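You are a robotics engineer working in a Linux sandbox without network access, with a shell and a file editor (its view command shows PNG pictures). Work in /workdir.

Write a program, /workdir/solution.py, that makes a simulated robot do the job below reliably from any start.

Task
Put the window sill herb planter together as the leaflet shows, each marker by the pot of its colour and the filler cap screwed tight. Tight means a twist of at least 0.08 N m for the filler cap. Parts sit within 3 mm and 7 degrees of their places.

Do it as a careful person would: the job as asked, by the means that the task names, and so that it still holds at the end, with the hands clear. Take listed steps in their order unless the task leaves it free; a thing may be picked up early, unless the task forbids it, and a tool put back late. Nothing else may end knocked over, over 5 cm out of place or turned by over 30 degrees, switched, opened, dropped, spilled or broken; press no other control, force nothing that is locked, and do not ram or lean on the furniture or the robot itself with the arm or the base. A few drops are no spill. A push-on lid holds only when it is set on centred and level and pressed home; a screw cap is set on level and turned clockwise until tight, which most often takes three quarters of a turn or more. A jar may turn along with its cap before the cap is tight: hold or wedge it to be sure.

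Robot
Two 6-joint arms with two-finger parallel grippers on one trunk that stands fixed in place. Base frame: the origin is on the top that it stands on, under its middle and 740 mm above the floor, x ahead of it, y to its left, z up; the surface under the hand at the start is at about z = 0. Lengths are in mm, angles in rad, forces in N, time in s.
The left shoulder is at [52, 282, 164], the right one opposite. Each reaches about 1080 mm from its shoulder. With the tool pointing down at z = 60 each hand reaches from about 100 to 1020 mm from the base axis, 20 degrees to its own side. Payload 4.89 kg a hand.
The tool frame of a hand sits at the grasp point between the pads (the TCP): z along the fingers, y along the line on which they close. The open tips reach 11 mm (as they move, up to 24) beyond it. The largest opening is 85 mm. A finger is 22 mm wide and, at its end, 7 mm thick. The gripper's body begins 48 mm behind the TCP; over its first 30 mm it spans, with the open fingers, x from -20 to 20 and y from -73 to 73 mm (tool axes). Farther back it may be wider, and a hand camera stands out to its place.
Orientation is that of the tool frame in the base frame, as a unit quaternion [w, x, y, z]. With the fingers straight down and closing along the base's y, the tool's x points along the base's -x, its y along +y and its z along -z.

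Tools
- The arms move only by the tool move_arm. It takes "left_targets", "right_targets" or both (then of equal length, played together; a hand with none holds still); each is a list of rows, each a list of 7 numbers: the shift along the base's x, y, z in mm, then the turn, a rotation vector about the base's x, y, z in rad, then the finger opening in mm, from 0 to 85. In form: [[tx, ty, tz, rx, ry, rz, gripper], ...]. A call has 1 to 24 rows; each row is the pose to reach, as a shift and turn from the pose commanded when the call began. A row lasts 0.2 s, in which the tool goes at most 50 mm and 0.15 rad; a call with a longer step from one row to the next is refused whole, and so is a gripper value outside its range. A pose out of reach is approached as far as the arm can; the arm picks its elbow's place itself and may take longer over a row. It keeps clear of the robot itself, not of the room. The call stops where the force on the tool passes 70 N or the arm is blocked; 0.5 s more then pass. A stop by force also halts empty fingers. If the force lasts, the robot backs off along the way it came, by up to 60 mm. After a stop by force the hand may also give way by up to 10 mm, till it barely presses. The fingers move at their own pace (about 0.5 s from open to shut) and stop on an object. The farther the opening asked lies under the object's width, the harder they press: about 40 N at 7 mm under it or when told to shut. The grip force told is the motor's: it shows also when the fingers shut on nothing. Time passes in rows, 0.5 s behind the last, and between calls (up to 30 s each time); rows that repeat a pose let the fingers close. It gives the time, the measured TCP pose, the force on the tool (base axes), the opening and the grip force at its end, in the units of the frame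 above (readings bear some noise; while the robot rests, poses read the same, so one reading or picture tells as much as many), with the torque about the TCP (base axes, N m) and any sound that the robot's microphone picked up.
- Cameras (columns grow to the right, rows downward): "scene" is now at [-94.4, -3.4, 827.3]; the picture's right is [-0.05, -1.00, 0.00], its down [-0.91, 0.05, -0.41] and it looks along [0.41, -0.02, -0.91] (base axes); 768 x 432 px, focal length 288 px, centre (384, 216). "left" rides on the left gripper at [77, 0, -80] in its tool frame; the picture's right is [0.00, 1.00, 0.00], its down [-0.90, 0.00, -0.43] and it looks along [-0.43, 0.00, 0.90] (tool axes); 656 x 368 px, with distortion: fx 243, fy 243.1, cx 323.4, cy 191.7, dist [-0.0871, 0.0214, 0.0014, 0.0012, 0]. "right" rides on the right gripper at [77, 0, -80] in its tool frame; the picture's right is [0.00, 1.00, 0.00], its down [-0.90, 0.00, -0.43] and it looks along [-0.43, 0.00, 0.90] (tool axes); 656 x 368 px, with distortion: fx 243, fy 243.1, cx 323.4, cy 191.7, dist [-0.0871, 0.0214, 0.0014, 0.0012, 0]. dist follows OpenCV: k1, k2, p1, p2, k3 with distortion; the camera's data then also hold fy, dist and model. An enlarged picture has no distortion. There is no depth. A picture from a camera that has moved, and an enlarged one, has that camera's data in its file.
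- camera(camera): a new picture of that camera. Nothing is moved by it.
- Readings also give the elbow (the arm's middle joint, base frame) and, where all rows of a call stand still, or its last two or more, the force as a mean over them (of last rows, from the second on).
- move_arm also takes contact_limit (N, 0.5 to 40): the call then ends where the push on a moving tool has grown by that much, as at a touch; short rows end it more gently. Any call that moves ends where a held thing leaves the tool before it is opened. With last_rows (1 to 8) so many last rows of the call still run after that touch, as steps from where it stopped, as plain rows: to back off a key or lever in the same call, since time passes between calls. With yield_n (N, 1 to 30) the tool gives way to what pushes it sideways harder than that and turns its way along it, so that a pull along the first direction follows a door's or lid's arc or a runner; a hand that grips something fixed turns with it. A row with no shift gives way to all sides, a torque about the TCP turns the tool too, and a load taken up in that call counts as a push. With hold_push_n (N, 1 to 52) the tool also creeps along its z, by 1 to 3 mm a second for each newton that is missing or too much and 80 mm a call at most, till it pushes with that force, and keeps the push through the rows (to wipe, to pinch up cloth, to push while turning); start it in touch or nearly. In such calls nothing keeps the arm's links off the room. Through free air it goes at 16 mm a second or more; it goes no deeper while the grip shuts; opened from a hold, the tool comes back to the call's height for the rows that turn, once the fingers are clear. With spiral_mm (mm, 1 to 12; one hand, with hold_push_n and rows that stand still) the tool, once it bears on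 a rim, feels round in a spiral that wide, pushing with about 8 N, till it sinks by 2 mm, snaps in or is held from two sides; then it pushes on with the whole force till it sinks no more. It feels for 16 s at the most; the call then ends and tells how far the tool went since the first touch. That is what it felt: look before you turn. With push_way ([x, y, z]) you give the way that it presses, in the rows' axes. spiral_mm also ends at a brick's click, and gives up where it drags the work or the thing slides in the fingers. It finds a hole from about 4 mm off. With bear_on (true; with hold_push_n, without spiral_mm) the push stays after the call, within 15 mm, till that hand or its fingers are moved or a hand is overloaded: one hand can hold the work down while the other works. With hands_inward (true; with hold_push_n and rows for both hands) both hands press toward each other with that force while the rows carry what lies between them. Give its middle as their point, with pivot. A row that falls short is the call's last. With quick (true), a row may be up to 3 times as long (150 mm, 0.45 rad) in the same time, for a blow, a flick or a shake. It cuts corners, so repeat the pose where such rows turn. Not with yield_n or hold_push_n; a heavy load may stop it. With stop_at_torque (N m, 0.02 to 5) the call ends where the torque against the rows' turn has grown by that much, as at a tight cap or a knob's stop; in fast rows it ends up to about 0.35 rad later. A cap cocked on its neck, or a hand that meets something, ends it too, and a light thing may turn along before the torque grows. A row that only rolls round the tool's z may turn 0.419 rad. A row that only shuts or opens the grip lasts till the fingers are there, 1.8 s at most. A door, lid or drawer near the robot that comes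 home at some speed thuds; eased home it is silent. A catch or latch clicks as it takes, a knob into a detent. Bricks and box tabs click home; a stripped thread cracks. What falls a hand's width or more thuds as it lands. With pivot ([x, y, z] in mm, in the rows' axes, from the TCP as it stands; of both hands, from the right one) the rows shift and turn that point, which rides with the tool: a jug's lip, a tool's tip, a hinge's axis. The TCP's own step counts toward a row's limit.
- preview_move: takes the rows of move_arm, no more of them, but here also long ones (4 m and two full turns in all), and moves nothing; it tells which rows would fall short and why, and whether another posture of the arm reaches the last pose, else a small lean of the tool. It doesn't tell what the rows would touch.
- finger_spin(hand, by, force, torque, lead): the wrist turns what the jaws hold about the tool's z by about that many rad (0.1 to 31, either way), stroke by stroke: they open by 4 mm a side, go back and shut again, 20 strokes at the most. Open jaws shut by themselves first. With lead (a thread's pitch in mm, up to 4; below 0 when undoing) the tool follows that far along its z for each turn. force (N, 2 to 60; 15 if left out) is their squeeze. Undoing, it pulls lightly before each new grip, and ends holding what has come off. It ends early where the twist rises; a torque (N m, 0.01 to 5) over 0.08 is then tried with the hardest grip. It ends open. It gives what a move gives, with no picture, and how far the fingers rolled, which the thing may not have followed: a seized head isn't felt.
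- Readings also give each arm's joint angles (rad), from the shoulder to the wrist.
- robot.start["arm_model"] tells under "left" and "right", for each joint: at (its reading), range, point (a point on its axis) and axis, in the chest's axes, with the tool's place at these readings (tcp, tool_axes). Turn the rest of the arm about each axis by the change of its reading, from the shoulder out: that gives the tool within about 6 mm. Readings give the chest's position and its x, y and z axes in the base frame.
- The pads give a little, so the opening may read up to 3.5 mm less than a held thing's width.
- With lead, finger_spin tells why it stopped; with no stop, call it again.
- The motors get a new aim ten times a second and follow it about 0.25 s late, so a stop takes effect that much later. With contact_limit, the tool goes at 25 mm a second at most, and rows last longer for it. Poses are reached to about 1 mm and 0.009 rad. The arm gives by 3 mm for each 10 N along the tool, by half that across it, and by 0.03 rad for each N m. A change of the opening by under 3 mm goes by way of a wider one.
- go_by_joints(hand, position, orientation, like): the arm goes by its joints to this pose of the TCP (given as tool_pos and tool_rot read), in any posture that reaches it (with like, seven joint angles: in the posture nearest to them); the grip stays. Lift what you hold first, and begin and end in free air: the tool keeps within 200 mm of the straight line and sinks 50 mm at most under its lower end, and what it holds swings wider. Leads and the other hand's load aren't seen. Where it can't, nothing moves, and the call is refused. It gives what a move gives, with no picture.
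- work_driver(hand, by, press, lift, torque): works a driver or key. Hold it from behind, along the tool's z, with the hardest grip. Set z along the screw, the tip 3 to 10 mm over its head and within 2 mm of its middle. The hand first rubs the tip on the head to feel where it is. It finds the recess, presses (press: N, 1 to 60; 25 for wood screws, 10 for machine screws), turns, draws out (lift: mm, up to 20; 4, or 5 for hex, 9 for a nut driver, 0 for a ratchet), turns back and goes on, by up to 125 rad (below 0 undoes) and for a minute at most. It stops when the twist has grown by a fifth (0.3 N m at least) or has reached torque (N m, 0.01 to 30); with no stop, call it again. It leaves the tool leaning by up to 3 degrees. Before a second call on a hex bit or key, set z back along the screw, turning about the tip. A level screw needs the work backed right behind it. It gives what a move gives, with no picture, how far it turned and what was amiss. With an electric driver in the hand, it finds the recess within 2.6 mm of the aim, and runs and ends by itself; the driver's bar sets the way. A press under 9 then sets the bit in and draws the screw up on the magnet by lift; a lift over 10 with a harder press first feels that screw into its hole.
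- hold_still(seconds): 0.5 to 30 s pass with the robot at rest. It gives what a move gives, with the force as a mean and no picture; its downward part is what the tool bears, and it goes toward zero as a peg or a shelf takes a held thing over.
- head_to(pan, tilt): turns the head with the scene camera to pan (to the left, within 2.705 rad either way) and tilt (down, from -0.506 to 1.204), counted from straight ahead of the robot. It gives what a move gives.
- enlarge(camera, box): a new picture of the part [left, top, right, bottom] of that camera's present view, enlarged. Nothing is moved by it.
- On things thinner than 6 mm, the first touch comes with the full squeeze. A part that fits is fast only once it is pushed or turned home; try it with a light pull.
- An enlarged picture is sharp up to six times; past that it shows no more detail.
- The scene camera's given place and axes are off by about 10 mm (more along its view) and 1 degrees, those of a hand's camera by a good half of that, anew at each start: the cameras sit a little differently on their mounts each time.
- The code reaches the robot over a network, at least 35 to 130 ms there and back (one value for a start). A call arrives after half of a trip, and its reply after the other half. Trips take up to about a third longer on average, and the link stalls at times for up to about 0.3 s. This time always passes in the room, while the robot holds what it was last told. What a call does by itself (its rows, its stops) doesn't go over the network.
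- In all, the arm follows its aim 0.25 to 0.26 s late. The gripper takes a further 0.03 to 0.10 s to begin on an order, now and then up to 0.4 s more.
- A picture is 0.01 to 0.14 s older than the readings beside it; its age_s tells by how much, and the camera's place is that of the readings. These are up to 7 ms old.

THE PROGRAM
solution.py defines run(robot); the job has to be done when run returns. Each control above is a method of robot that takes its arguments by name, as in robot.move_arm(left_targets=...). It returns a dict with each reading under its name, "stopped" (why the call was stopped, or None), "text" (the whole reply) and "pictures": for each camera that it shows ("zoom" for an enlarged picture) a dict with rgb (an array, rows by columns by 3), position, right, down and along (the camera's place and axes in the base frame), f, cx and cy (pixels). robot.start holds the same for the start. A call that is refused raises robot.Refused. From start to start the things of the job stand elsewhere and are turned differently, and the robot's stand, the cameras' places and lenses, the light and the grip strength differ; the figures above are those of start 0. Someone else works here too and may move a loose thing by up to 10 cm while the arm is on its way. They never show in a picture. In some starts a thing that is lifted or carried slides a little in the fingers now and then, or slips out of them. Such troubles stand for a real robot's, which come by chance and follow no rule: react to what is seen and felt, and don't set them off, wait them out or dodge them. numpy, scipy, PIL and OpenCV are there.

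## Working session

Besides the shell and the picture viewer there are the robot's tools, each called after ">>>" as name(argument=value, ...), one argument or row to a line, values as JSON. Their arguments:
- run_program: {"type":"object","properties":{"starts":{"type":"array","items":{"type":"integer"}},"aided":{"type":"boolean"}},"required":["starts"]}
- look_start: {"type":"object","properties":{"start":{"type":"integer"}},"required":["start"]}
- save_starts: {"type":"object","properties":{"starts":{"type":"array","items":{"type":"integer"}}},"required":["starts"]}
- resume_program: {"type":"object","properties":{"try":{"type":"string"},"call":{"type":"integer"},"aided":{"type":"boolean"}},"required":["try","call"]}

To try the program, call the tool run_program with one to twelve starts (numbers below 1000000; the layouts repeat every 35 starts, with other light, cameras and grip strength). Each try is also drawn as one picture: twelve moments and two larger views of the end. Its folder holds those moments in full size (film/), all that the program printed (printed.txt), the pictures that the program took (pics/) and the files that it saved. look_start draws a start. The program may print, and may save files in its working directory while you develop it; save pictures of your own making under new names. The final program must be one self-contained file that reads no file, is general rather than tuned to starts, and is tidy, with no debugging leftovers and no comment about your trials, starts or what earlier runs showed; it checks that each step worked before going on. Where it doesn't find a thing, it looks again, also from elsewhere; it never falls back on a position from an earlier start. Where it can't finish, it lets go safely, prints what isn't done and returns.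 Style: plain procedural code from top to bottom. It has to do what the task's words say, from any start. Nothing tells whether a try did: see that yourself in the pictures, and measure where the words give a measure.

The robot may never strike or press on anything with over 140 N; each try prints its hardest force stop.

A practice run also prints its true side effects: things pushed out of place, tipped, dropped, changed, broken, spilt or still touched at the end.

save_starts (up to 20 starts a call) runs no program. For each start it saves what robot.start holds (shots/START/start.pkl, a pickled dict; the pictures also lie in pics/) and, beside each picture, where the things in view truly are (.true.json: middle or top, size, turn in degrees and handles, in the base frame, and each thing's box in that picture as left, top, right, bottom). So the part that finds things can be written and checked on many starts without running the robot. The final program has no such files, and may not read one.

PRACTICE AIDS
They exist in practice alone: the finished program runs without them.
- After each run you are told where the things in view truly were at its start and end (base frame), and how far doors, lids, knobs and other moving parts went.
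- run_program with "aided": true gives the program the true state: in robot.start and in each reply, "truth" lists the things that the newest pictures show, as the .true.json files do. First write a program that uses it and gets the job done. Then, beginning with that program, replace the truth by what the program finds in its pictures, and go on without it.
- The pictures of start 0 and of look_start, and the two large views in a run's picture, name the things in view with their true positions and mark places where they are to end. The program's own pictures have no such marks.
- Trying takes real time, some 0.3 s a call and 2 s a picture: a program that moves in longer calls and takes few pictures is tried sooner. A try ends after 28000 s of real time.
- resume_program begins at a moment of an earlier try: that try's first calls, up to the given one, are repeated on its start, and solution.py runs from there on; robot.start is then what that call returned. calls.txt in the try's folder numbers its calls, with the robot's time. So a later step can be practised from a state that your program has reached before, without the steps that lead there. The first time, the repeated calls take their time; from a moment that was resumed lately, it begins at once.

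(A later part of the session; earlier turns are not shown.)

```bash
cd /workdir; cat src/c_motion.py
```

```text
# ---------------------------------------------------------------- moving

POINTING_DOWN = np.diag([-1.0, 1.0, -1.0, 1.0])
SIDE = {"left": 1, "right": -1}
OTHER = {"left": "right", "right": "left"}
ARM_BASE = {hand: np.array([60.0, 420.0 * side]) for hand, side in SIDE.items()}
MAST = np.array([10.0, 0.0])
WRIST, WRIST_OFFSET = (0, 0, -242), 134
SHOULDER_HEIGHT, SHOULDER_RADIUS, SHOULDER_LENGTH = 164, 80, 200


def note(reply):
    """Keeps a reply's readings and lets carried parts follow their carriers."""
    now.readings.update(reply)
    follow_carriers()
    return reply


def follow_carriers():
    for part in now.parts:
        carrier = part["carrier"]
        if carrier is not None:
            base = tool(carrier) if in_hand(part) else carrier["pose"]
            part["pose"] = None if base is None else base @ part["offset"]


def attach(part, carrier, offset=None):
    part.update(carrier=carrier, offset=offset)
    follow_carriers()


def held_by(hand):
    return next((part for part in now.parts if part["carrier"] == hand), None)


def in_hand(part):
    return isinstance(part["carrier"], str)


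def tool(hand):
    pose = pose_at(*now.readings[hand + "_tool_pos"])
    pose[:3, :3] = Rotation.from_quat(np.roll(now.readings[hand + "_tool_rot"], -1)).as_matrix()
    return pose


def opening_of(hand):
    return now.readings[hand + "_width"]


def hand_pose(point, yaw, lean=0.0):
    """The tool pointing down; at yaw 0 its camera is on the robot's side, and a lean moves the wrist away from it."""
    return pose_at(*point, yaw) @ twist([0, 0, 0, 0, lean, 0]) @ POINTING_DOWN


def heading(pose):
    return np.arctan2(-pose[0, 1], pose[1, 1])


def wrist_spot(hand, pose):
    return apply(pose, WRIST)[:2] - ARM_BASE[hand]


def middle_yaw(hand, pose):
    """The yaw at which the last joint stands in the middle of its range."""
    x, y = wrist_spot(hand, pose)
    return np.arctan2(y, x) + SIDE[hand] * np.arcsin(WRIST_OFFSET / max(np.hypot(x, y), 200))


def wrist_turn(hand, pose):
    return wrap(heading(pose) - middle_yaw(hand, pose))


def swing(hand, pose):
    """How far the arm is turned outward about its base."""
    return SIDE[hand] * middle_yaw(hand, pose)


def swing_limit(hand):
    """The swing at which the shoulder, which sweeps low round the arm's base, comes close to a tall part."""
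    limits = [np.pi]
    for part in now.parts:
        if part["pose"] is not None and not in_hand(part):
            x, y, z = ((skin(part) - [*ARM_BASE[hand], SHOULDER_HEIGHT]) * [1, SIDE[hand], 1]).T
            swept = (abs(z) < SHOULDER_RADIUS) & (np.hypot(x, y) < SHOULDER_LENGTH)
            room = np.sqrt(SHOULDER_RADIUS ** 2 - z[swept] ** 2) + 10
            limits += list(np.arctan2(x, -y)[swept] - np.arcsin(np.minimum(room / np.hypot(x, y)[swept], 1)))
    return max(min(limits), now.first_swing[hand], swing(hand, now.aim[hand]))


def held_back(hand, pose):
    """The pose, swung inward about the arm's base as far as the shoulder needs."""
    base, excess = pose_at(*ARM_BASE[hand]), max(swing(hand, pose) - swing_limit(hand), 0)
    return base @ pose_at(yaw=-SIDE[hand] * excess) @ inverse(base) @ pose


def between(hand, first, last, stride=45.0):
    """Poses from the first to the last, turning the way that the wrist has room for."""
    yaws = [middle_yaw(hand, pose) + wrist_turn(hand, pose) for pose in (first, last)]
    leans = [turn_between(POINTING_DOWN, pose_at(yaw=-yaw) @ pose) for yaw, pose in zip(yaws, (first, last))]
    ends = np.array([[*pose[:3, 3], yaw, *lean] for pose, yaw, lean in zip((first, last), yaws, leans)])
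    turn = abs(yaws[1] - yaws[0]) + np.linalg.norm(leans[1] - leans[0])
    count = max(1, int(np.ceil(max(distance(first, last) / stride, turn / 0.14))))
    return [pose_at(*row[:4]) @ twist([0, 0, 0, *row[4:]]) @ POINTING_DOWN for row in np.linspace(*ends, count + 1)[1:]]


def rows_for(hand, poses):
    rows, turn = [], np.zeros(3)
    for pose in poses:
        short = turn_between(now.aim[hand], pose)
        long = short * (1 - 2 * np.pi / max(np.linalg.norm(short), 1e-9))
        turn = short if np.linalg.norm(short - turn) < np.linalg.norm(long - turn) + 1e-6 or not short.any() else long
        rows.append([float(value) for value in (*(pose[:3, 3] - now.aim[hand][:3, 3]), *turn, now.grip[hand])])
    return rows


def in_reach(hand, poses):
    keys = [poses[int(round(index))] for index in np.linspace(0, len(poses) - 1, min(len(poses), 24))]
    return "every row is in reach" in now.robot.preview_move(**{hand + "_targets": rows_for(hand, keys)})["text"]


def follow(hand, poses, **options):
    """Moves through the poses; tells whether it was stopped on the way."""
    for first in range(0, len(poses), 21):
        stretch = poses[first:first + 21]
        reply = note(now.robot.move_arm(**{hand + "_targets": rows_for(hand, stretch)}, **options))
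        off = distance(tool(hand), stretch[-1]) + 150 * np.linalg.norm(turn_between(tool(hand), stretch[-1]))
        now.aim[hand] = tool(hand) if reply["stopped"] or off > 7 or "hold_push_n" in options else stretch[-1]
        check_hold(hand)
        if reply["stopped"]:
            return True
        if off > 15 and "hold_push_n" not in options:
            raise Trouble(f"the {hand} hand fell short of its way")
    return False


def check_hold(hand):
    part = held_by(hand)
    if part is not None and opening_of(hand) < 2.5:
        attach(part, None)
        part["pose"] = None
        raise Trouble(f"the {part['kind']} left the fingers")


def move(hand, poses):
    if follow(hand, poses):
        raise Trouble(f"the {hand} hand was stopped: {now.readings['stopped']}")


def set_grip(hand, opening):
    now.grip[hand] = opening
    follow(hand, [now.aim[hand]] * 2)


def rise(hand, height):
    move(hand, between(hand, now.aim[hand], shifted(now.aim[hand], z=height)))


def feel_down(hand, depth, force, stride=4.0):
    """Lowers the hand by the depth or until it touches; tells whether it touched."""
    poses = between(hand, now.aim[hand], shifted(now.aim[hand], z=-depth), stride)
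    return follow(hand, poses, contact_limit=force)


def settle(hand, goal, point=(0, 0, 0), within=0.6):
    """Moves to the goal, then corrects until a point of the tool frame is where the goal puts it."""
    move(hand, between(hand, now.aim[hand], goal, stride=25))
    correct(hand, goal, point, within)


def correct(hand, goal, point=(0, 0, 0), within=0.6):
    for _ in range(3):
        miss = apply(goal, point) - apply(tool(hand), point)
        if abs(miss[:2]).max() < within and abs(miss[2]) < 2 * within:
            return
        move(hand, [shifted(now.aim[hand], *miss)])


def skyline(skipped):
    """The height of everything on the table, widened by a safety margin."""
    height = now.unknown.copy()
    for part in now.parts:
        if part["pose"] is not None and part is not skipped and not in_hand(part):
            points = skin(part)
            np.maximum.at(height, room_cells(points), points[:, 2])
    return cv2.dilate(height, cv2.getStructuringElement(cv2.MORPH_ELLIPSE, (7, 7)))


def room_cells(points):
    return tuple(np.clip(np.rint((points[..., k] - axis[0]) / 10).astype(int), 0, len(axis) - 1)
                 for k, axis in enumerate((ROOM_X, ROOM_Y)))


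def route(hand, goal, stops=()):
    """Poses up from where the hand is, over everything on the way, past the stops and down to the goal."""
    start, load = now.aim[hand], held_by(hand)
    bulk = [box_corners(box) for box in hand_boxes(opening_of(hand) if load else now.grip[hand])]
    bulk = np.vstack(bulk + ([apply(load["offset"], own_skin(load)[::3])] if load else []))
    stops = [shifted(stop, z=-stop[2, 3]) for stop in (start, *stops, goal)]
    across = [pose for first, last in zip(stops, stops[1:]) for pose in between(hand, first, last)]
    swept = np.array([apply(pose, bulk) for pose in stops[:1] + across])
    level = max((np.maximum(skyline(load)[room_cells(swept)], 115) + 20 - swept[..., 2]).max(), goal[2, 3])
    up = between(hand, start, shifted(stops[0], z=level)) if start[2, 3] < level - 1 else []
    heights = np.linspace(max(start[2, 3], level), level, len(across) + 1)[1:]
    corners = [start] + up + [shifted(pose, z=z) for pose, z in zip(across, heights)] + [goal]
    return [pose for first, last in zip(corners, corners[1:]) for pose in between(hand, first, last, stride=48)]


def intrusion(hand, poses, part):
    """How deeply the held part cuts into the room that the mast and the arms' shoulders need."""
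    load, depth = apply(part["offset"], own_skin(part)[::3]), 0.0
    for pose in poses:
        pans = {hand: middle_yaw(hand, pose), OTHER[hand]: middle_yaw(OTHER[hand], now.aim[OTHER[hand]])}
        posts = [MAST] + [ARM_BASE[arm] + out * SIDE[arm] * np.array([np.sin(pan), -np.cos(pan)])
                          for arm, pan in pans.items() for out in (0, 70, 140)]
        depth += max(90 - np.linalg.norm(apply(pose, load)[:, None, :2] - posts, axis=2).min(), 0)
    return depth


def leans_out(pose):
    """Tells whether the wrist leans away from the robot into room that was not seen to be free."""
    wrist = apply(pose, WRIST)
    return wrist[0] > max(pose[0, 3] + 30, 450) and skyline(None)[room_cells(wrist)] >= ROOM_Z[-1]


def open_route(hand, goal):
    """A route to the goal that the arm can follow, or None; a long load is turned where it has room."""
    if leans_out(goal):
        return None
    detour = [hand_pose([350, 130 * SIDE[hand], 0], heading(goal))]
    turn_in_the_middle = [hand_pose([330, 0, 0], heading(pose)) for pose in (now.aim[hand], goal)]
    routes = (route(hand, goal, stops) for stops in ([], detour, turn_in_the_middle))
    load = held_by(hand)
    if load is not None and load["kind"] == "lid":
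        routes = sorted(routes, key=lambda poses: intrusion(hand, poses, load))
    limit = swing_limit(hand) + 0.02
    return next((poses for poses in routes
                 if all(swing(hand, pose) < limit for pose in poses) and in_reach(hand, poses)), None)


def travel(hand, goal):
    make_room_for(hand)
    poses = open_route(hand, goal)
    if poses is None:
        raise Trouble(f"the {hand} arm finds no way")
    now.busy.add(hand)
    move(hand, poses)


def make_room_for(hand):
    for other in now.busy - {hand}:
        park(other)


def park(hand):
    """Moves the hand out of the other's way: outward or, where its shoulder has no room for that, upward."""
    rest = held_back(hand, hand_pose([350, 470 * SIDE[hand], 340], 0))
    raised = shifted(rest, z=np.interp(abs(rest[1, 3]), (330, 470), (300, 0)))
    move(hand, (open_route(hand, rest) or route(hand, rest)) + between(hand, rest, raised))
    now.busy.discard(hand)


def obstacles_near(point, skipped):
    """Clouds of points on the things round a point, each with how much a touch would matter."""
    solid = now.unknown[..., None] >= ROOM_Z
    inner = cv2.erode(solid.astype(np.uint8), np.ones((3, 3), np.uint8)) & np.roll(solid, -1, axis=2)
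    unknown = np.argwhere(solid & (inner == 0)) * 10.0 + [ROOM_X[0], ROOM_Y[0], 10]
    clouds = [(skin(part), 1.0) for part in now.parts if part["pose"] is not None and part is not skipped]
    clouds.append((unknown, 0.3))
    clouds = [(cloud[np.linalg.norm(cloud[:, :2] - point[:2], axis=1) < 230], weight) for cloud, weight in clouds]
    return [(cloud.astype(np.float32), weight) for cloud, weight in clouds if len(cloud)]


def crowding(pose, opening, obstacles):
    """A cost that grows as the hand in this pose comes close to things, or its body to the table."""
    boxes = hand_boxes(opening)
    middles, halves = boxes.mean(axis=1), (boxes[:, 1] - boxes[:, 0]) / 2
    cost = 6 * max(8 - (apply(pose, middles[8:])[:, 2] - halves[8:] @ abs(pose[2, :3])).min(), 0)
    for cloud, weight in obstacles:
        points = apply(inverse(pose), cloud)
        points = points[(abs(points[:, 0]) < 115) & (abs(points[:, 1]) < 95) & (points[:, 2] < 45)]
        if len(points):
            gaps = abs(points[:, None] - middles) - halves
            gap = (np.linalg.norm(np.maximum(gaps, 0), axis=2) + np.minimum(gaps.max(axis=2), 0)).min()
            cost += weight * (max(16 - gap, 0) ** 2 / 25 + 6 * max(3 - gap, 0))
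    return cost


def strain(hand, pose):
    """A cost that grows as the pose comes close to the limits of the arm."""
    reach = np.linalg.norm(wrist_spot(hand, pose))
    turn = abs(wrist_turn(hand, pose))
    across = max(-SIDE[hand] * apply(pose, WRIST)[1] - 100, 0)
    return (turn ** 2 / 3 + 300 * max(turn - 2.7, 0)
            + max(275 - reach, 0) ** 2 / 100 + max(reach - 500, 0) / 20 + across / 4)


def shoot(hand, points=None):
    """A picture from the hand's camera, enlarged on the points if there are any."""
    low, high = (0, 0), VIEW_SIZE
    if points is not None:
        lens = now.lens[hand]
        seen = apply(inverse(tool(hand) @ lens["place"] @ now.mount[hand]), points)
        flat = (seen[:, :2] / np.maximum(seen[:, 2:], 20)).clip(-1.5, 1.5)
        spread = (flat ** 2).sum(axis=1, keepdims=True)
        bent = flat * (1 + lens["dist"][0] * spread + lens["dist"][1] * spread ** 2)
        pixels = bent * lens["f"] + [lens["cx"], lens["cy"]]
        low = (pixels.min(axis=0) - 10).clip(0, VIEW_SIZE - SMALLEST_VIEW)
        high = np.maximum(pixels.max(axis=0) + 10, low + SMALLEST_VIEW).clip(0, VIEW_SIZE)
    reply = note(now.robot.enlarge(camera=hand, box=[int(value) for value in (*low, *high)]))
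    return new_shot(hand, reply["pictures"]["zoom"], tool(hand), opening_of(hand))


def surroundings(part, margin):
    """The corners of a box round the part."""
    points = skin(part)
    return box_corners(np.array([points.min(axis=0) - [margin, margin, 0], points.max(axis=0) + [margin, margin, 0]]))
```

```bash
cd /workdir; sed -n 1,400p src/d_job.py
```

```text
# ---------------------------------------------------------------- finding the parts

# Where the hands look from (x, y and yaw); the last three serve when the first three do not show a part.
LOOKOUTS = {"right": ((400, -300, 1.57), (330, -60, 1.57), (330, -60, 2.9),
                      (330, -130, 2.4), (330, -250, 0.0), (380, -120, -1.2)),
            "left": ((400, 330, -1.57), (330, 250, 0.0), (330, 130, -2.4),
                     (330, 60, -2.9), (330, 60, -1.57), (380, 120, 1.2))}
LOOKOUT_HEIGHT = 380

# The colour to look for from above, the height at which it shows, the height of the
# part's own origin, and in how many steps of 5 degrees the part's looks repeat.
SIGNS = {"lid": ("wood", 13, 13, 72), "trough": ("white", 60, 0, 36), "holder": ("wood", 26, 0, 36),
         "cap": ("blue", 12, 0, 1), "chives pot": ("yellow", 52, 0, 1), "sage pot": ("purple", 56, 0, 1),
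         "basil pot": ("green", 56, 0, 1), "cup": ("black", 57, 0, 1)}
FALLEN_COLOURS = {"cap": "blue", "tube": "mint", "stick": "red", "cup": "dark",
                  "basil": "green", "sage": "purple", "chives": "yellow"}


def part_of(kind):
    return next(part for part in now.parts if part["kind"] == kind)


def base_of(part):
    return part_of("trough" if part["kind"] == "lid" else "lid")


def on_table(part):
    """How freely a part may shift and turn on a level surface."""
    return [8, 8, 0, 0, 0, 0.1 if has_sides(part) or askew(part) else 0]


def has_sides(part):
    return part["kind"] in ("lid", "trough", "holder") or "marker" in part["kind"]


def survey(views):
    """Pictures of the whole table from above; each hand that is empty takes that many."""
    shots = []
    for hand, lookouts in LOOKOUTS.items():
        if held_by(hand) is None:
            now.grip[hand] = 0
            for x, y, yaw in lookouts[:views]:
                travel(hand, held_back(hand, hand_pose([x, y, LOOKOUT_HEIGHT], yaw)))
                shots.append(shoot(hand))
            if hand not in now.gain:
                now.gain[hand] = balance(shots[-views:])
    return shots


def best_views(part, shots, spread, reach=14):
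    """The part's pose in the shot that agrees best, and how well the two best shots agree."""
    views = sorted((fit(part, [shot], spread, reach=reach) for shot in shots), key=lambda view: -view[1])
    return views[0][0], np.mean([quality for _, quality in views[:2]])


def place(part, pose):
    part["pose"] = pose
    follow_carriers()


def standing_guesses(part, shots):
    """Where the part may stand upright: for each place a rank, how well the shots agree, and the pose."""
    colour, z, origin, turns = SIGNS[part["kind"]]
    if part["seated"]:
        z = origin = LID_TOP
    attitudes = [pose_at(z=origin, yaw=step * np.pi / 36) for step in range(turns)]
    guesses = []
    for score, start in candidates(part, shots, attitudes, colour, z):
        place(part, start)
        pose, quality = best_views(part, shots, on_table(part))
        if part["kind"] == "holder":
            ways = [stocked(part, pose @ pose_at(yaw=yaw), shots) for yaw in (0, np.pi)]
            pose, quality = max(ways, key=lambda way: way[1])
        if score > 0.03:
            guesses.append((score ** (3 if part["kind"] in ("lid", "trough") else 0.5) * quality, quality, pose))
    return guesses


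def fallen_guesses(part, shots):
    """Where the part may stand or lie after a fall: on the table, on the lid or on the holder."""
    lid, holder = part_of("lid"), part_of("holder")
    supports = [(None, 0)] + [(other, top) for other, top in ((lid, LID_TOP), (holder, 28))
                              if other["pose"] is not None and (other is holder or other["seated"])]
    colour, lying = FALLEN_COLOURS[part["kind"].split()[0]], lying_pose(part["kind"])
    guesses = []
    for support, floor in supports:
        for rest, yaws in ((np.eye(4), YAWS[:12 if has_sides(part) else 1]), (lying, YAWS)):
            attitudes = [pose_at(z=floor, yaw=yaw) @ rest for yaw in yaws]
            z = middle_of(dict(part, pose=attitudes[0]))[2]
            for score, start in candidates(part, shots, attitudes, colour, z, support, count=1 if support else 14):
                middle = pose_at(*middle_of(dict(part, pose=start)))
                for turn in (0, np.pi)[:1 + (rest is lying)] if score > 0.1 else ():
                    place(part, middle @ pose_at(yaw=turn) @ inverse(middle) @ start)
                    pose, quality = best_views(part, shots, on_table(part), reach=7)
                    guesses.append((score ** 0.2 * quality, quality, pose))
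    return guesses


def likeliest(part, guesses):
    """The guess of the highest rank, where places count less that a close look has found empty."""
    def trust(pose):
        return 0.5 ** sum(kind == part["kind"] and distance(empty, pose) < 20 for kind, empty in now.found_empty)
    guesses = [(rank * trust(pose), quality * trust(pose), pose) for rank, quality, pose in guesses if quality > 0.35]
    return max(guesses, key=lambda guess: guess[0], default=(0, 0, None))


def pick_out(part, shots):
    """Sets the part's pose to its likeliest place in the shots, or to None."""
    holder, guesses = part_of("holder"), []
    part.update(fallen=False, tried=[])
    place(part, None)
    if part["kind"] in SIGNS:
        guesses = standing_guesses(part, shots)
    elif holder["pose"] is not None:
        place(part, holder["pose"] @ part["socket"])
        quality = max(best_views(part, shots, [2, 2, 0, 0, 0, 0], reach=3.5)[1], 0.4)
        guesses = [(quality, quality, part["pose"])]
    _, quality, pose = likeliest(part, guesses)
    if quality < (0.5 if part["hand"] is None else 0.75) and part["kind"].split()[0] in FALLEN_COLOURS:
        _, fallen_quality, fallen_pose = likeliest(part, fallen_guesses(part, shots))
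        if fallen_quality > quality + 0.15:
            part["fallen"] = True
            return place(part, fallen_pose)
    place(part, pose)
    if part["socket"] is not None and pose is not None:
        attach(part, holder, part["socket"])


def stock():
    """The parts that came in the holder and are neither in a hand nor in their places yet."""
    return [part for part in now.parts if part["socket"] is not None and not part["seated"] and not in_hand(part)]


def stocked(holder, pose, shots):
    """The holder's pose, and how well the coloured parts that should stand in it show there."""
    place(holder, pose)
    trials = [dict(part, self=part, pose=pose @ part["socket"]) for part in stock() if part["kind"] != "tube"]
    return pose, np.mean([best_views(trial, shots, [2, 2, 0, 0, 0, 0], reach=3.5)[1] for trial in trials])


def calibrate(hand):
    """Looks at the lid from three places to learn how the camera sits on the hand."""
    lid, side = part_of("lid"), SIDE[hand]
    x, y = np.clip(lid["pose"][:2, 3] + [40, 0], [260, -140], [330, 140])
    lean = np.clip((x - lid["pose"][0, 3] - 40) / 250, 0, 0.4)
    shots = []
    for pose in (hand_pose([x, y - 75 * side, 160], 0, lean), hand_pose([x, y + 75 * side, 220], 0, lean),
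                 hand_pose([x - 20, y, 190], -1.9 * side)):
        move(hand, between(hand, now.aim[hand], pose)) if shots else travel(hand, pose)
        shots.append(shoot(hand, surroundings(lid, 25)))
    if fit_mount(hand, lid, shots) > 0.65:
        now.calibrated.add(hand)
    else:
        now.mount[hand] = np.eye(4)


def look_round_shoulders():
    """Finds the pots near the arms' bases before an arm swings outward, as its shoulder could knock one over."""
    shots = []
    for hand, side in SIDE.items():
        now.grip[hand] = 0
        arm = pose_at(*ARM_BASE[hand], yaw=side * now.first_swing[hand])
        for yaw in (1.7, 2.4):
            move(hand, route(hand, arm @ hand_pose([340, -WRIST_OFFSET * side, LOOKOUT_HEIGHT], -yaw * side)))
            shots.append(shoot(hand))
        balance(shots[-2:])
    for pot in (part for part in now.parts if "pot" in part["kind"]):
        place(pot, likeliest(pot, standing_guesses(pot, shots))[2])


def find_parts(views):
    """Surveys the table and finds every part that stands on it; the first time, also sets up the cameras."""
    if not now.gain:
        look_round_shoulders()
    shots, lid = survey(views), part_of("lid")
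    if len(now.calibrated) < 2:
        pick_out(lid, shots)
        for hand in HANDS * 2:
            if hand not in now.calibrated and lid["pose"] is not None:
                calibrate(hand)
        if len(now.calibrated) < 2:
            return place(lid, None)
    whole = not any(in_hand(part) for part in now.parts)
    loose = [part for part in now.parts if part["carrier"] is None and (whole or part["pose"] is None)
             and (part["kind"] != "holder" or stock())]
    for part in loose:
        place(part, None)
    for part in loose:
        pick_out(part, shots)
    if whole:
        now.unknown = carve(shots)


def locate(*parts):
    """Makes sure that the parts' places are known, looking again and from more sides where one is not."""
    for views in (3, 6):
        if any(part["pose"] is None for part in parts):
            find_parts(views)
    for part in parts:
        if part["pose"] is None:
            raise Trouble(f"the {part['kind']} was not found")


def look_at(hand, part, spread, frame=None, reach=14, least=0.45):
    """Measures the part closely; tells whether it was there."""
    pose, quality = best_fit(part, shoot(hand, surroundings(part, reach)), spread, frame, reach)
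    if quality < least:
        return False
    part["pose"] = pose
    if part["carrier"] is not None:
        part["offset"] = inverse(part["carrier"]["pose"]) @ pose
    follow_carriers()
    return True


def give_up_place(part):
    now.found_empty.append((part["kind"], part["pose"]))
    attach(part, None)
    place(part, None)
    raise Trouble(f"the {part['kind']} is no longer where it was seen")


def expect(hand, part):
    """Measures a part that should still be where it was last seen."""
    if not look_at(hand, part, on_table(part)):
        give_up_place(part)


def bring_camera(first_choice, view):
    """Brings a hand to the pose; gives that hand, or None if neither reaches it."""
    for hand in (first_choice, OTHER[first_choice]):
        make_room_for(hand)
        now.grip[hand] = 85
        if open_route(hand, view):
            travel(hand, view)
            return hand
    return None


def examine(part):
    """Looks at a fallen part from three sides to find how it rests, for it may lean on something."""
    middle, shots = middle_of(part), []
    obstacles, height = obstacles_near(middle, part), max(110, 175 - middle[2])
    for lean in (0, 0.5, -0.5):
        for yaw in (0, 1.6, -1.6, 3.1, 0.8, -0.8):
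            view = hand_pose(middle, yaw, lean) @ pose_at(x=30, z=-height - 70 * abs(lean))
            if len(shots) < 3 and crowding(view, 85, obstacles) < 10:
                hand = bring_camera(HANDS[int(middle[1] < 0)], view)
                shots += [shoot(hand, surroundings(part, 40))] if hand else []
    pose, quality = best_attitude(part, shots) if len(shots) > 1 else (None, 0)
    if quality < 0.5:
        give_up_place(part)
    # Both faces of a marker look alike; the upper one counts as its front, which the wrist has room to be on.
    place(part, pose @ pose_at(yaw=np.pi * (pose[2, 1] > 0)))


# ---------------------------------------------------------------- picking up

# spots: where the pads meet the part; width: its width there; opening: that of the fingers on their way down;
# bite: how far the fingertips reach past the spot; depth: how far the part sinks into its place;
# hover: from where, counted from its place, both it and the place show well.
HOLDS = {"lid": dict(spots=[(8, POT_Y, -3), (-68, POT_Y, -3)], width=30.3, opening=62, bite=8, depth=7,
                     hover=(0, 25, 125)),
         "cap": dict(spots=[(0, 0, 10)], width=31, opening=48, bite=7, depth=6),
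         "tube": dict(spots=[(0, 0, 68)], width=20.4, opening=38, bite=12, depth=53, hover=(-26, -25, 85)),
         "stick": dict(spots=[(0, 0, 87)], width=12.6, opening=30, bite=9, depth=76),
         "cup": dict(spots=[(0, 0, 52)], width=51.2, opening=68, bite=13, depth=44)}
for herb in HERBS:
    HOLDS[herb + " pot"] = dict(spots=[(0, 0, 57)], width=45.5, opening=62, depth=50,
                                bite=10 if herb == "chives" else 13)
    HOLDS[herb + " marker"] = dict(spots=[(0, 0, 31)], width=34.2, opening=43, bite=10, depth=18)
LEANS = (0, 0.26, -0.26, 0.44, -0.44, 0.6, 0.8)
STEEPEST_LEAN = 1.1


def lowest_tip(pose, width):
    return apply(pose, [[x, 0, fingertip(width)] for x in (-11, 11)])[:, 2].min()


def grasp_pose(part, spot, yaw, lean):
    """The tool's pose for a grip that is given in the part's own frame."""
    hold = HOLDS[part["kind"]]
    pose = part["pose"] @ hand_pose(spot, yaw, lean) @ pose_at(z=hold["bite"] - fingertip(hold["width"]))
    floor = skin(part)[:, 2].min() + (0.5 if askew(part) else 2)
    return shifted(pose, z=max(floor - lowest_tip(pose, hold["width"]), 0))


def grips(part):
    """The yaws and leans in which the part can be gripped."""
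    pose = part["pose"]
    if askew(part):
        up = np.arctan2(pose[2, 1], pose[2, 0])
        yaw = np.copysign(np.pi / 2, up) if has_sides(part) else up
        leans = [max(tilt_of(pose) - slant, 0) for slant in [0.77, 0.57] + [0] * part["fallen"]]
        return [grip for lean in leans for grip in ((yaw, lean), (yaw + np.pi, -lean))]
    x, y = min((pose[:2, 3] - base for base in ARM_BASE.values()), key=np.linalg.norm)
    yaws = (np.pi / 2, -np.pi / 2) if has_sides(part) else YAWS + np.arctan2(y, x) - yaw_of(pose)
    return [(yaw, lean) for yaw in yaws for lean in LEANS]


def seat_pose(part):
    """Where the part belongs, in the base frame."""
    if part["kind"] != "lid":
        return part_of("lid")["pose"] @ part["seat"]
    trough = part_of("trough")["pose"]
    return trough @ pose_at(z=LID_TOP, yaw=0 if np.cos(yaw_of(trough) + 1.05) > 0 else np.pi)


def settings(hand, part, offset):
    """The turns in which the hand may set the part into its place, with their costs, cheapest first."""
    seat = seat_pose(part)
    rim = seat[2, 3] + HOLDS[part["kind"]]["depth"] + 3
    obstacles = [(cloud[(cloud[:, 2] > rim) | (np.linalg.norm(cloud[:, :2] - seat[:2, 3], axis=1) > 65)], weight)
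                 for cloud, weight in obstacles_near(seat[:3, 3], part)]
    facing = yaw_of(seat) + np.pi / 2
    ranked = []
    for turn in [0] if has_sides(part) else YAWS + facing - heading(seat @ inverse(offset)):
        pose = seat @ pose_at(yaw=turn) @ inverse(offset)
        ranked.append((crowding(pose, HOLDS[part["kind"]]["width"] + 9, obstacles) + strain(hand, pose)
                       + 3 * (1 - np.cos(heading(pose) - facing)), turn))
    return sorted(ranked)


def open_setting(hand, part, offset):
    """The cheapest turn in which the arm can bring the part down into its place, or None."""
    for _, turn in settings(hand, part, offset)[:8]:
        if open_route(hand, shifted(seat_pose(part) @ pose_at(yaw=turn) @ inverse(offset), z=5)):
            return turn
    return None


def plan_grasp(part):
    """The hand, spot, yaw and lean that leave the most room at both ends of the part's way.

    A grip that is too steep for putting the part in serves to lay a fallen part down more handily."""
    hold = HOLDS[part["kind"]]
    obstacles = obstacles_near(part["pose"][:3, 3], part)
    plans, setting_costs, limits = [], {}, {hand: swing_limit(hand) for hand in HANDS}
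    for rank, spot in enumerate(hold["spots"]):
        for yaw, lean in grips(part):
            pose = grasp_pose(part, spot, yaw, lean)
            cost = 25 * abs(lean) + crowding(pose, hold["opening"], obstacles) + 80 * rank
            for hand in (hand for hand in HANDS if swing(hand, pose) < limits[hand]):
                key = (hand, spot, yaw * has_sides(part), lean)
                if key not in setting_costs:
                    offset = inverse(pose) @ part["pose"]
                    setting_costs[key] = 80 if abs(lean) > STEEPEST_LEAN else settings(hand, part, offset)[0][0]
                failures = part["tried"].count(key)
                plans.append((cost + strain(hand, pose) + setting_costs[key] + 10 * failures, key, yaw))
    for _, key, yaw in sorted(plans)[:60]:
        hand, spot, _, lean = key
        make_room_for(hand)
        now.grip[hand] = hold["opening"]
        pose = grasp_pose(part, spot, yaw, lean)
        if open_route(hand, pose) and (abs(lean) > STEEPEST_LEAN
                                       or open_setting(hand, part, inverse(pose) @ part["pose"]) is not None):
            part["tried"].append(key)
            return hand, (spot, yaw, lean)
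    raise Trouble(f"no hand reaches the {part['kind']}")


def draw_clear(hand, lid):
    """Draws the lid out from under an arm's shoulder, through free room, before it is lifted high."""
    start, height = now.aim[hand], skyline(lid)
    load = apply(lid["offset"], own_skin(lid)[::3])
    ways = []
    for reach, yaw in [(0, 0)] + [(reach, yaw) for reach in (30, 60, 90) for yaw in YAWS]:
        goal = shifted(start, reach * np.cos(yaw), reach * np.sin(yaw))
        swept = np.array([apply(pose, load) for pose in [start] + between(hand, start, goal, stride=15)])
        blocked = (height[room_cells(swept)] > swept[..., 2]).sum(axis=1)
        ways.append((intrusion(hand, [goal], lid) + reach / 10 + (blocked.max() - blocked[0]), reach, yaw))
    for _, reach, yaw in sorted(ways)[:6]:
        poses = between(hand, start, shifted(start, reach * np.cos(yaw), reach * np.sin(yaw)), stride=10)
        if in_reach(hand, poses):
            return move(hand, poses)


def back_out(hand):
    """Draws the hand back along its fingers, where the arm itself bars the way straight up."""
    move(hand, between(hand, now.aim[hand], now.aim[hand] @ pose_at(z=-130), stride=20))


def lay_down(hand, part):
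    """Lays a fallen part down where the lid has left the table free, turned so that it is easy to grip."""
    x, y = np.clip(part_of("lid")["home"][:2, 3], [170, -150], [260, 150])
    obstacles, opening = obstacles_near(np.array([x, y]), part), HOLDS[part["kind"]]["opening"]
    at_origin = shifted(part["pose"], *-middle_of(part)[:2], -skin(part)[:, 2].min())
    ways = []
    for yaw in YAWS:
        laid = dict(part, pose=pose_at(x, y, yaw=yaw) @ at_origin)
        home, grasp = laid["pose"] @ inverse(part["offset"]), grasp_pose(laid, part["spot"], *grips(laid)[0])
        ways.append((sum(crowding(pose, opening, obstacles) + strain(hand, pose) for pose in (home, grasp)), home))
    part["home"] = min(ways, key=lambda way: way[0])[1]
    put_back(hand, part)


def pick_up(part):
    """Looks at the part once more from just above, grips it and lifts it."""
```

```bash
cd /workdir; sed -n 400,720p src/d_job.py; cat src/dev.py; cat build.py
```

```text
    """Looks at the part once more from just above, grips it and lifts it."""
    hold = HOLDS[part["kind"]]
    if part["fallen"]:
        examine(part)
    hand, grasp = plan_grasp(part)
    clear = skin(part)[:, 2].max() - lowest_tip(grasp_pose(part, *grasp), hold["width"]) + 12
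    travel(hand, shifted(grasp_pose(part, *grasp), z=max(clear + 20, 75)))
    expect(hand, part)
    settle(hand, shifted(grasp_pose(part, *grasp), z=clear), within=1.5)
    expect(hand, part)
    goal = grasp_pose(part, *grasp)
    correct(hand, shifted(goal, z=clear), within=0.8)
    if feel_down(hand, tool(hand)[2, 3] - goal[2, 3], force=5, stride=5) and tool(hand)[2, 3] > goal[2, 3] + 2.5:
        raise Trouble(f"the fingers met something on their way to the {part['kind']}")
    correct(hand, goal, within=0.8)
    set_grip(hand, 0)
    if abs(opening_of(hand) - hold["width"]) > 3.5:
        set_grip(hand, hold["opening"])
        raise Trouble(f"the fingers missed the {part['kind']}")
    offset = inverse(tool(hand)) @ part["pose"]
    part.update(hand=hand, home=tool(hand), spot=grasp[0], seated=False, fallen=False, tried=[])
    attach(part, hand, shifted(offset, y=-apply(offset, grasp[0])[1]))
    move(hand, between(hand, now.aim[hand], shifted(now.aim[hand], z=30), stride=8))
    if part["kind"] == "lid":
        measure_hold(hand, part)
        draw_clear(hand, part)
    if abs(grasp[2]) > STEEPEST_LEAN:
        lay_down(hand, part)
        pick_up(part)
    elif open_setting(hand, part, part["offset"]) is None:
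        back_out(hand)


# ---------------------------------------------------------------- putting in

def measure_hold(hand, part):
    """Measures how the part sits in the fingers, where it may have slid or tipped."""
    shot = shoot(hand, np.vstack([skin(part), skin(part) - [0, 0, 20]]))
    pivot = pose_at(*apply(part["pose"], part["spot"]), heading(tool(hand)))
    spread = [0.4, 0.3, 5, 0.01, 0.08, 0.01 * has_sides(part)]
    slips = [(0, 0, z, 0, 0) for z in (6, -6, -12, -18, -24)] + [(x, 0, 0, 0, 0) for x in (-4, 4)]
    slips += [(0, 0, -3, 0, tip) for tip in (-0.2, 0.2, -0.4, 0.4)]
    if part["kind"] == "lid":
        spread = [3, 1, 5, 0.05, 0.08, 0.05]
        slips += [(0, 0, -2, sag, 0) for sag in (-0.12, 0.12, -0.24, 0.24, -0.36, 0.36)]
    pose, quality = best_fit(part, shot, spread, pivot, 7)
    for slip in slips if quality < 0.7 else ():
        frame = pivot @ twist([*slip, 0])
        slid = dict(part, self=part, pose=frame @ inverse(pivot) @ part["pose"])
        other, agreement = best_fit(slid, shot, spread, frame, 7)
        if agreement > quality + 0.05:
            pose, quality = other, agreement
    if quality > 0.35:
        attach(part, hand, inverse(tool(hand)) @ pose)


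def aim_at_seat(hand, part):
    """Brings the held part over its place and measures both; gives the tool's pose with the part seated."""
    hold, base = HOLDS[part["kind"]], base_of(part)
    make_room_for(hand)
    turn = open_setting(hand, part, part["offset"])
    if turn is None:
        put_back(hand, part)
        raise Trouble(f"the {hand} hand does not reach the place of the {part['kind']}")
    goal = seat_pose(part) @ pose_at(yaw=turn) @ inverse(part["offset"])
    travel(hand, shifted(goal, *seat_pose(part)[:3, :3] @ hold.get("hover", (0, 0, hold["depth"] + 32))))
    measure_hold(hand, part)
    expect(hand, base)
    return seat_pose(part) @ pose_at(yaw=turn) @ inverse(part["offset"])


def put_in(hand, part):
    """Lowers the held part into its place, feeling for the opening if it meets the rim, and lets go."""
    depth = HOLDS[part["kind"]]["depth"]
    entered = depth - min(depth / 2, 6)
    for _ in range(3):
        goal = aim_at_seat(hand, part)
        settle(hand, shifted(goal, z=depth + 25), part["offset"][:3, 3], within=1)
        if not feel_down(hand, 22, force=4):
            correct(hand, shifted(goal, z=depth + 3), part["offset"][:3, 3])
            feel_down(hand, depth + 8, force=4)
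        if entered < tool(hand)[2, 3] - goal[2, 3] < depth + 4:
            feel_down(hand, depth + 8, force=9)
        if entered < tool(hand)[2, 3] - goal[2, 3] < depth + 4:
            follow(hand, [now.aim[hand]] * 3, hold_push_n=8, spiral_mm=4, push_way=[0, 0, -1])
        gap = tool(hand)[2, 3] - goal[2, 3]
        if gap <= entered:
            if gap > 2:
                feel_down(hand, gap + 3, force=7)
            return let_go(hand, part)
        rise(hand, 25)
    raise Trouble(f"the {part['kind']} does not go in")


def let_go(hand, part):
    width = opening_of(hand)
    attach(part, None)
    set_grip(hand, min(width + (22 if part["kind"] == "lid" else 9), 85))
    move(hand, between(hand, now.aim[hand], shifted(now.aim[hand], z=24), stride=8)
         + between(hand, shifted(now.aim[hand], z=24), shifted(now.aim[hand], z=70)))


def put_back(hand, part):
    """Sets the held part down where it came from or, if there is no way there, straight below."""
    make_room_for(hand)
    move(hand, open_route(hand, shifted(part["home"], z=50)) or [])
    feel_down(hand, tool(hand)[2, 3] - part["home"][2, 3] + 5, force=5)
    let_go(hand, part)


def sits_in_place(part):
    """Looks from up to three sides whether the part sits level and fully down in its place.

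    If it does not, the part keeps the pose in which it was seen, or None."""
    kind, lid, seen = part["kind"], part_of("lid"), None
    if part is lid:
        rest = seat_pose(part) if part["pose"] is None else part["pose"]
        carrier, rest = None, pose_at(*rest[:2, 3], LID_TOP, yaw_of(rest))
        spread, most_tilt, height = [5, 5, 5, 0.05, 0.05, 0.05], 0.012, 205
    else:
        carrier, rest = lid, seat_pose(part)
        spread, most_tilt, height = [0.4, 0.4, 5, 0.015, 0.015, 0.02 * has_sides(part)], 0.1, 185
    for aside in (0, 0.6, -0.6):
        part["pose"] = rest
        attach(part, carrier, part["seat"])
        view = hand_pose([*rest[:2, 3], height], yaw_of(lid["pose"]) + np.pi / 2 + aside)
        hand = bring_camera(part["hand"], view @ pose_at(x=45))
        if hand is None:
            continue
        if carrier is lid:
            expect(hand, lid)
            rest = part["pose"]
        if look_at(hand, part, spread, rest @ pose_at(z=HOLDS[kind]["depth"]), 7, 0.75 if kind == "cap" else 0.45):
            off = inverse(rest) @ part["pose"]
            if off[2, 3] < -8:
                continue
            if off[2, 3] < (2.5 if kind in ("lid", "cap") else 4.5) and tilt_of(off) < most_tilt:
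                mark_seated(part)
                return True
            seen = part["pose"]
    part.update(seated=False, carrier=None)
    place(part, seen)
    return False


def mark_seated(part):
    part["seated"] = True
    if part["kind"] == "lid":
        part["pose"] = pose_at(*part["pose"][:2, 3], LID_TOP, yaw_of(part["pose"]))
        attach(part_of("trough"), part, pose_at(z=-LID_TOP))
    else:
        attach(part, part_of("lid"), part["seat"])


def install(part):
    """Brings the part into its place, from wherever an earlier attempt has left it."""
    base = base_of(part)
    locate(base)
    if not in_hand(part):
        lost = part["pose"] is None and part["hand"] is not None
        if (lost or part["carrier"] is base) and sits_in_place(part):
            return
        locate(part, base)
        pick_up(part)
    put_in(part["hand"], part)
    if not sits_in_place(part):
        raise Trouble(f"the {part['kind']} does not sit in its place")


# ---------------------------------------------------------------- screwing the cap

HOLD_DOWN_SPOT = (-136, -22)
CAP_SPOT = (0, 0, 9)
CAP_SET_ON, CAP_SCREWED_DOWN = pose_at(*NECK, 6), pose_at(*NECK, 0)


def plan_screwing(cap):
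    """Brings one hand over the lid's far end; gives it, its yaw and the yaw in which the other reaches the cap."""
    lid = part_of("lid")
    facing = yaw_of(lid["pose"]) + np.pi / 2
    plans = []
    for helper in HANDS:
        for helper_yaw in (facing - 0.8, facing + np.pi + 0.8):
            for yaw in (np.pi / 2, -np.pi / 2):
                over = hand_pose(apply(lid["pose"], [*HOLD_DOWN_SPOT, 60]), helper_yaw)
                grasp = grasp_pose(cap, CAP_SPOT, yaw, 0)
                crossed = SIDE[helper] * (grasp[1, 3] - over[1, 3])
                cost = strain(helper, over) + strain(OTHER[helper], grasp) + crossed / 10
                plans.append((cost, helper, helper_yaw, yaw))
    for _, helper, helper_yaw, yaw in sorted(plans):
        now.grip[helper], now.grip[OTHER[helper]] = 0, 46
        make_room_for(helper)
        over = hand_pose(apply(lid["pose"], [*HOLD_DOWN_SPOT, 60]), helper_yaw)
        if open_route(helper, shifted(over, z=-35)):
            travel(helper, over)
            if open_route(OTHER[helper], grasp_pose(cap, CAP_SPOT, yaw, 0)):
                return helper, helper_yaw, yaw
    raise Trouble("the hands do not reach the cap and the lid together")


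def hold_lid_down(hand, yaw):
    lid = part_of("lid")
    expect(hand, lid)
    settle(hand, hand_pose(apply(lid["pose"], [*HOLD_DOWN_SPOT, fingertip(0) + 5]), yaw), within=1.5)
    if not feel_down(hand, 10, force=3, stride=2):
        raise Trouble("the lid was not felt")
    follow(hand, [now.aim[hand]] * 4, hold_push_n=12, bear_on=True)


def turn_cap(hand, cap, yaw):
    """Turns the cap until the twist says that it is tight; tells whether it came to that."""
    travel(hand, shifted(grasp_pose(cap, CAP_SPOT, yaw, 0), z=70))
    expect(hand, part_of("lid"))
    goal = grasp_pose(cap, CAP_SPOT, yaw, 0)
    settle(hand, shifted(goal, z=22), within=0.8)
    feel_down(hand, tool(hand)[2, 3] - goal[2, 3], force=5)
    correct(hand, goal)
    for _ in range(4):
        reply = note(now.robot.finger_spin(hand=hand, by=9, force=20, torque=0.15, lead=3))
        now.aim[hand] = tool(hand)
        if reply["stopped"]:
            break
    set_grip(hand, 48)
    rise(hand, 70)
    return "torque" in (reply["stopped"] or "")


def screw_cap(cap):
    """One hand holds the lid down while the other turns the cap tight."""
    locate(part_of("lid"))
    if not cap["seated"]:
        attach(cap, part_of("lid"), CAP_SET_ON)
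        cap["seat"] = CAP_SET_ON
        install(cap)
    helper, helper_yaw, yaw = plan_screwing(cap)
    hold_lid_down(helper, helper_yaw)
    now.busy.discard(helper)
    try:
        tight = turn_cap(OTHER[helper], cap, yaw)
    finally:
        now.busy.add(helper)
        rise(helper, 60)
    cap.update(hand=OTHER[helper], seat=CAP_SCREWED_DOWN)
    if not sits_in_place(cap) or not tight:
        raise Trouble("the cap did not come tight")


# ---------------------------------------------------------------- the job

def new_part(kind, seat=None, holder=None, socket=None):
    """A part with its seat in the lid and, if it comes in the holder, its socket there."""
    socket = pose_at(*socket) if holder else None
    part = dict(kind=kind, pose=None, seat=seat, socket=socket, carrier=holder, offset=socket,
                seated=False, fallen=False, hand=None, tried=[])
    now.parts.append(part)
    return part


def leaflet_steps():
    """Makes the list of parts and gives the steps in the leaflet's order."""
    lid = new_part("lid")
    new_part("trough")
    holder = new_part("holder")
    cap = new_part("cap", CAP_SET_ON)
    tube = new_part("tube", pose_at(*GAUGE, -53), holder, TUBE_SOCKET)
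    stick = new_part("stick", pose_at(*GAUGE, -48), holder, STICK_SOCKET)
    markers = [new_part(herb + " marker", pose_at(HERB_X[herb], SLOT_Y, -18), holder, MARKER_SOCKETS[herb])
               for herb in reversed(HERBS)]
    # The basil pot is sought last, as the chives' leaves have its colour.
    pots = [new_part(herb + " pot", pose_at(HERB_X[herb], POT_Y, -35)) for herb in reversed(HERBS)]
    cups = [new_part("cup", pose_at(HERB_X[herb], POT_Y, -44)) for herb in reversed(HERBS)]
    return ([(install, lid), (install, cap), (screw_cap, cap)]
            + [(install, part) for part in [tube, stick] + cups + pots[::-1] + markers])


def attempt(step, part):
    """Tries a step several times; tells whether it worked."""
    for _ in range(9):
        try:
            step(part)
            return True
        except (Trouble, now.robot.Refused) as trouble:
            print(f"{part['kind']}: {trouble}")
    return False


def clear_hand(hand):
    """Puts back what the hand still holds and moves it out of the way."""
    part = held_by(hand)
    try:
        if part is not None:
            put_back(hand, part)
        park(hand)
    except (Trouble, now.robot.Refused) as trouble:
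        print(f"The {hand} hand is not clear: {trouble}")


def run(robot):
    now.robot, now.readings, now.parts = robot, dict(robot.start), []
    now.gain, now.calibrated, now.busy, now.found_empty = {}, set(), set(HANDS), []
    now.mount = {hand: np.eye(4) for hand in HANDS}
    now.aim = {hand: tool(hand) for hand in HANDS}
    now.first_swing = {hand: swing(hand, tool(hand)) for hand in HANDS}
    now.grip = {hand: 85 for hand in HANDS}
    now.lens = {hand: dict(robot.start["pictures"][hand]) for hand in HANDS}
    for hand, lens in now.lens.items():
        lens["place"] = inverse(tool(hand)) @ camera_frame(lens)
    now.unknown = np.full((len(ROOM_X), len(ROOM_Y)), ROOM_Z[-1], np.float32)

    steps = leaflet_steps()
    while steps and attempt(*steps[0]):
        steps.pop(0)
    for hand in sorted(HANDS, key=lambda hand: hand not in now.busy):
        clear_hand(hand)
    for step, part in steps:
        print(f"Not done: {'putting in' if step is install else 'screwing tight'} the {part['kind']}")
    if not steps:
        print("The planter is put together.")


# ================= development wrapper (not part of the final program)
import pickle, time, traceback, copy
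np.set_printoptions(suppress=True, linewidth=200, precision=1)
DEV = dict(log=open("dev.txt", "w"), fits=[], truth=[], n=0, shots=0)
NAME = {'trough':'planter trough','lid':'planter lid','holder':'parts holder','cap':'filler cap','tube':'gauge tube','stick':'float stick','cup':'wick cup'}
def L(*a):
    print(f"[{DEV['n']} {now.readings.get('clock',0):.0f}s]", *a, file=DEV['log'], flush=True)
def true_of(part, pose):
    ts=[t for t in DEV['truth'] if t['name']==NAME.get(part['kind'],part['kind'])]
    if not ts or pose is None: return ''
    pts=skin(dict(kind=part['kind'],pose=pose)); c=(pts.min(0)+pts.max(0))/2
    t=min(ts,key=lambda t:np.linalg.norm(np.array(t['centre'])-c))
    y=f" dyaw {np.degrees(wrap(yaw_of(pose)-np.radians(t['yaw']))):.1f}" if has_sides(part) else ''
    return f"err {c[:2]-t['centre'][:2]} dfoot {pts[:,2].min()-t['foot_top_z'][0]:.1f}{y} tilt {np.degrees(tilt_of(pose)):.1f}/{t['tilt']} true {t['centre']}"
class Spy:
    def __init__(s, r): s.r=r; s.start=r.start; s.Refused=r.Refused
    def __getattr__(s, name):
        def call(**kw):
            try: rep=getattr(s.r,name)(**kw)
            except s.r.Refused as e:
                L('REFUSED',name,e); raise
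            if name!='preview_move': DEV['n']+=1
            if rep.get('truth') and name in('enlarge','camera'): DEV['truth']=rep['truth']
            extra=[l[:230] for l in rep['text'].split('\n') if l and not l.startswith(('clock','left_','right_','chest','head','left joints','right joints','truth','zoom','picture'))]
            opts={k:v for k,v in kw.items() if not k.endswith('targets')}
            if name=='preview_move':
                if 'every row' not in rep['text']: L('   preview',list(kw)[0][0],np.array(list(kw.values())[0][-1]),rep['text'][:200].replace('\n',' '))
            elif name!='enlarge':
                h='left' if 'left_targets' in kw or kw.get('hand')=='left' else 'right'
                if opts or extra or rep['stopped']:
                    L('   ',name,h[0],opts,np.array(rep[h+'_tool_pos']),'w',rep[h+'_width'],'F',rep[h+'_force'],[e for e in extra if 'changed by as much' not in e],'TOUCH' if 'changed by as much' in str(rep['stopped']) else '')
            return rep
        return call
def wrap_fn(name, before=None, after=None):
    f=globals()[name]
    def g(*a,**k):
        if before: before(*a,**k)
        r=f(*a,**k)
        if after: after(r,*a,**k)
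        return r
    g.__name__=name; globals()[name]=g
def lite(parts): return [dict(kind=p['kind'],pose=p['pose'],seated=p['seated']) for p in parts]
def after_fit(r, *a, **k):
    DEV['q']=r[1]; DEV['pose']=r[0] if not DEV.get('qs') or r[1]>max(DEV['qs']) else DEV['pose']; DEV.setdefault('qs',[]).append(round(float(r[1]),2))
def keep(tag, part, init):
    s=DEV['shot']; DEV['fits'].append(dict(tag=tag,kind=part['kind'],index=[p is part for p in now.parts].index(True),init=init,pose=part['pose'],shot=s['id'],parts=lite(now.parts),truth=DEV['truth'],qs=DEV['qs'],n=DEV['n'],spot=part.get('spot')))
def after_shot(r, hand, picture, *a):
    r['id']=len(DEV.setdefault('pics',[])); DEV['shot']=r
    DEV['pics'].append(dict({k:v for k,v in r.items() if k!='rgb'},png=cv2.imencode('.png',picture['rgb'])[1],truth=DEV['truth'],n=DEV['n']))
def pre(hand, part, *a, **k): DEV['init']=part['pose']; DEV['qs']=[]; DEV['off']=part['offset']
def after_look(r, hand, part, *a, **k):
    L('  look',hand[0],part['kind'],'OK' if r else 'FAIL',DEV['qs'],'moved',DEV['pose'][:3,3]-DEV['init'][:3,3],true_of(part,DEV['pose']),'#',DEV['shot']['id']); keep('look',part,DEV['init'])
def after_hold(r, hand, part):
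    L('  hold',part['kind'],DEV['qs'],'w',opening_of(hand),'moved',part['pose'][:3,3]-DEV['init'][:3,3],true_of(part,part['pose']),'#',DEV['shot']['id']); keep('hold',part,DEV['init'])
wrap_fn('best_fit',after=after_fit); wrap_fn('new_shot',after=after_shot); wrap_fn('look_at',pre,after_look); wrap_fn('measure_hold',pre,after_hold)
wrap_fn('pick_out',after=lambda r,p,s:L(' found',p['kind'],None if p['pose'] is None else true_of_all(p,s)))
def true_of_all(p,shots):
    t=DEV['truth']; DEV['truth']=[x for s in shots for x in DEV['pics'][s['id']]['truth']]; o=true_of(p,p['pose']) or p['pose'][:3,3]; DEV['truth']=t; return o
wrap_fn('fit_mount',after=lambda r,h,l,s:L(' mount',h,round(r,2),now.mount[h][:3,3],turn_between(np.eye(4),now.mount[h])*1000,'lid',l['pose'][:2,3],np.degrees(yaw_of(l['pose'])).round(2)))
wrap_fn('plan_grasp',after=lambda r,p:L(' plan',p['kind'],p['pose'][:3,3],r[0],r[1][0],'yaw',round(np.degrees(r[1][1])),'lean',r[1][2]))
wrap_fn('install',before=lambda p:L('INSTALL',p['kind'])); wrap_fn('screw_cap',before=lambda p:L('SCREW'))
wrap_fn('aim_at_seat',after=lambda r,h,p:L('  goal',r[:3,3],'yaw',round(np.degrees(heading(r)))))
wrap_fn('pick_up',after=lambda r,p:L('  gripped',opening_of(p['hand']),now.readings[p['hand']+'_gripper_force']))
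def pre_att(part,shots): DEV['init']=part['pose']
def after_att(r,part,shots):
    L('  attitude',part['kind'],round(r[1],2),true_of(part,r[0]),'#',[s['id'] for s in shots]); DEV.setdefault('atts',[]).append(dict(kind=part['kind'],index=[p is part for p in now.parts].index(True),init=part['pose'],pose=r[0],ids=[s['id'] for s in shots],parts=lite(now.parts),truth=DEV['truth']))
wrap_fn('best_attitude',after=after_att); wrap_fn('lay_down',before=lambda h,p:L('LAY DOWN'))
wrap_fn('survey',after=lambda r,views:DEV.setdefault('surveys',[]).append(dict(ids=[s['id'] for s in r],parts=[dict(q,free=p['carrier'] is None,hand=p['hand']) for p,q in zip(now.parts,lite(now.parts))])))
wrap_fn('look_round_shoulders',after=lambda r:L('GLANCE',[(p['kind'],None if p['pose'] is None else p['pose'][:2,3]) for p in now.parts if 'pot' in p['kind']],'limits',[round(float(swing_limit(h)),2) for h in HANDS]))
wrap_fn('back_out',before=lambda h:L('SAY BACK OUT'))
_print=print
def print(*a,**k):
    if 'file' not in k: L('SAY',*a)
    _print(*a,**k)
core_run=run
def run(robot):
    t0=time.time(); now.readings={}
    try: core_run(Spy(robot))
    except Exception:
        L(traceback.format_exc()); _print(traceback.format_exc()[-600:])
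    L('real',round(time.time()-t0))
    pickle.dump(dict(atts=DEV.get('atts'),surveys=DEV.get('surveys'),fits=DEV['fits'],pics=DEV.get('pics'),gain=getattr(now,'gain',0),mount=getattr(now,'mount',0),unknown=now.unknown),open('dev.pkl','wb'))
import sys
s=''.join(open(f'/workdir/src/{n}.py').read() for n in('a_shapes','b_vision','c_motion','d_job'))
if 'final' not in sys.argv: s+=open('/workdir/src/dev.py').read()
for a in sys.argv[1:]:
    if a.endswith('.py'): s+=open(a).read()
compile(s,'solution.py','exec'); open('/workdir/solution.py','w').write(s); print(len(s.split('\n')),'lines')
```

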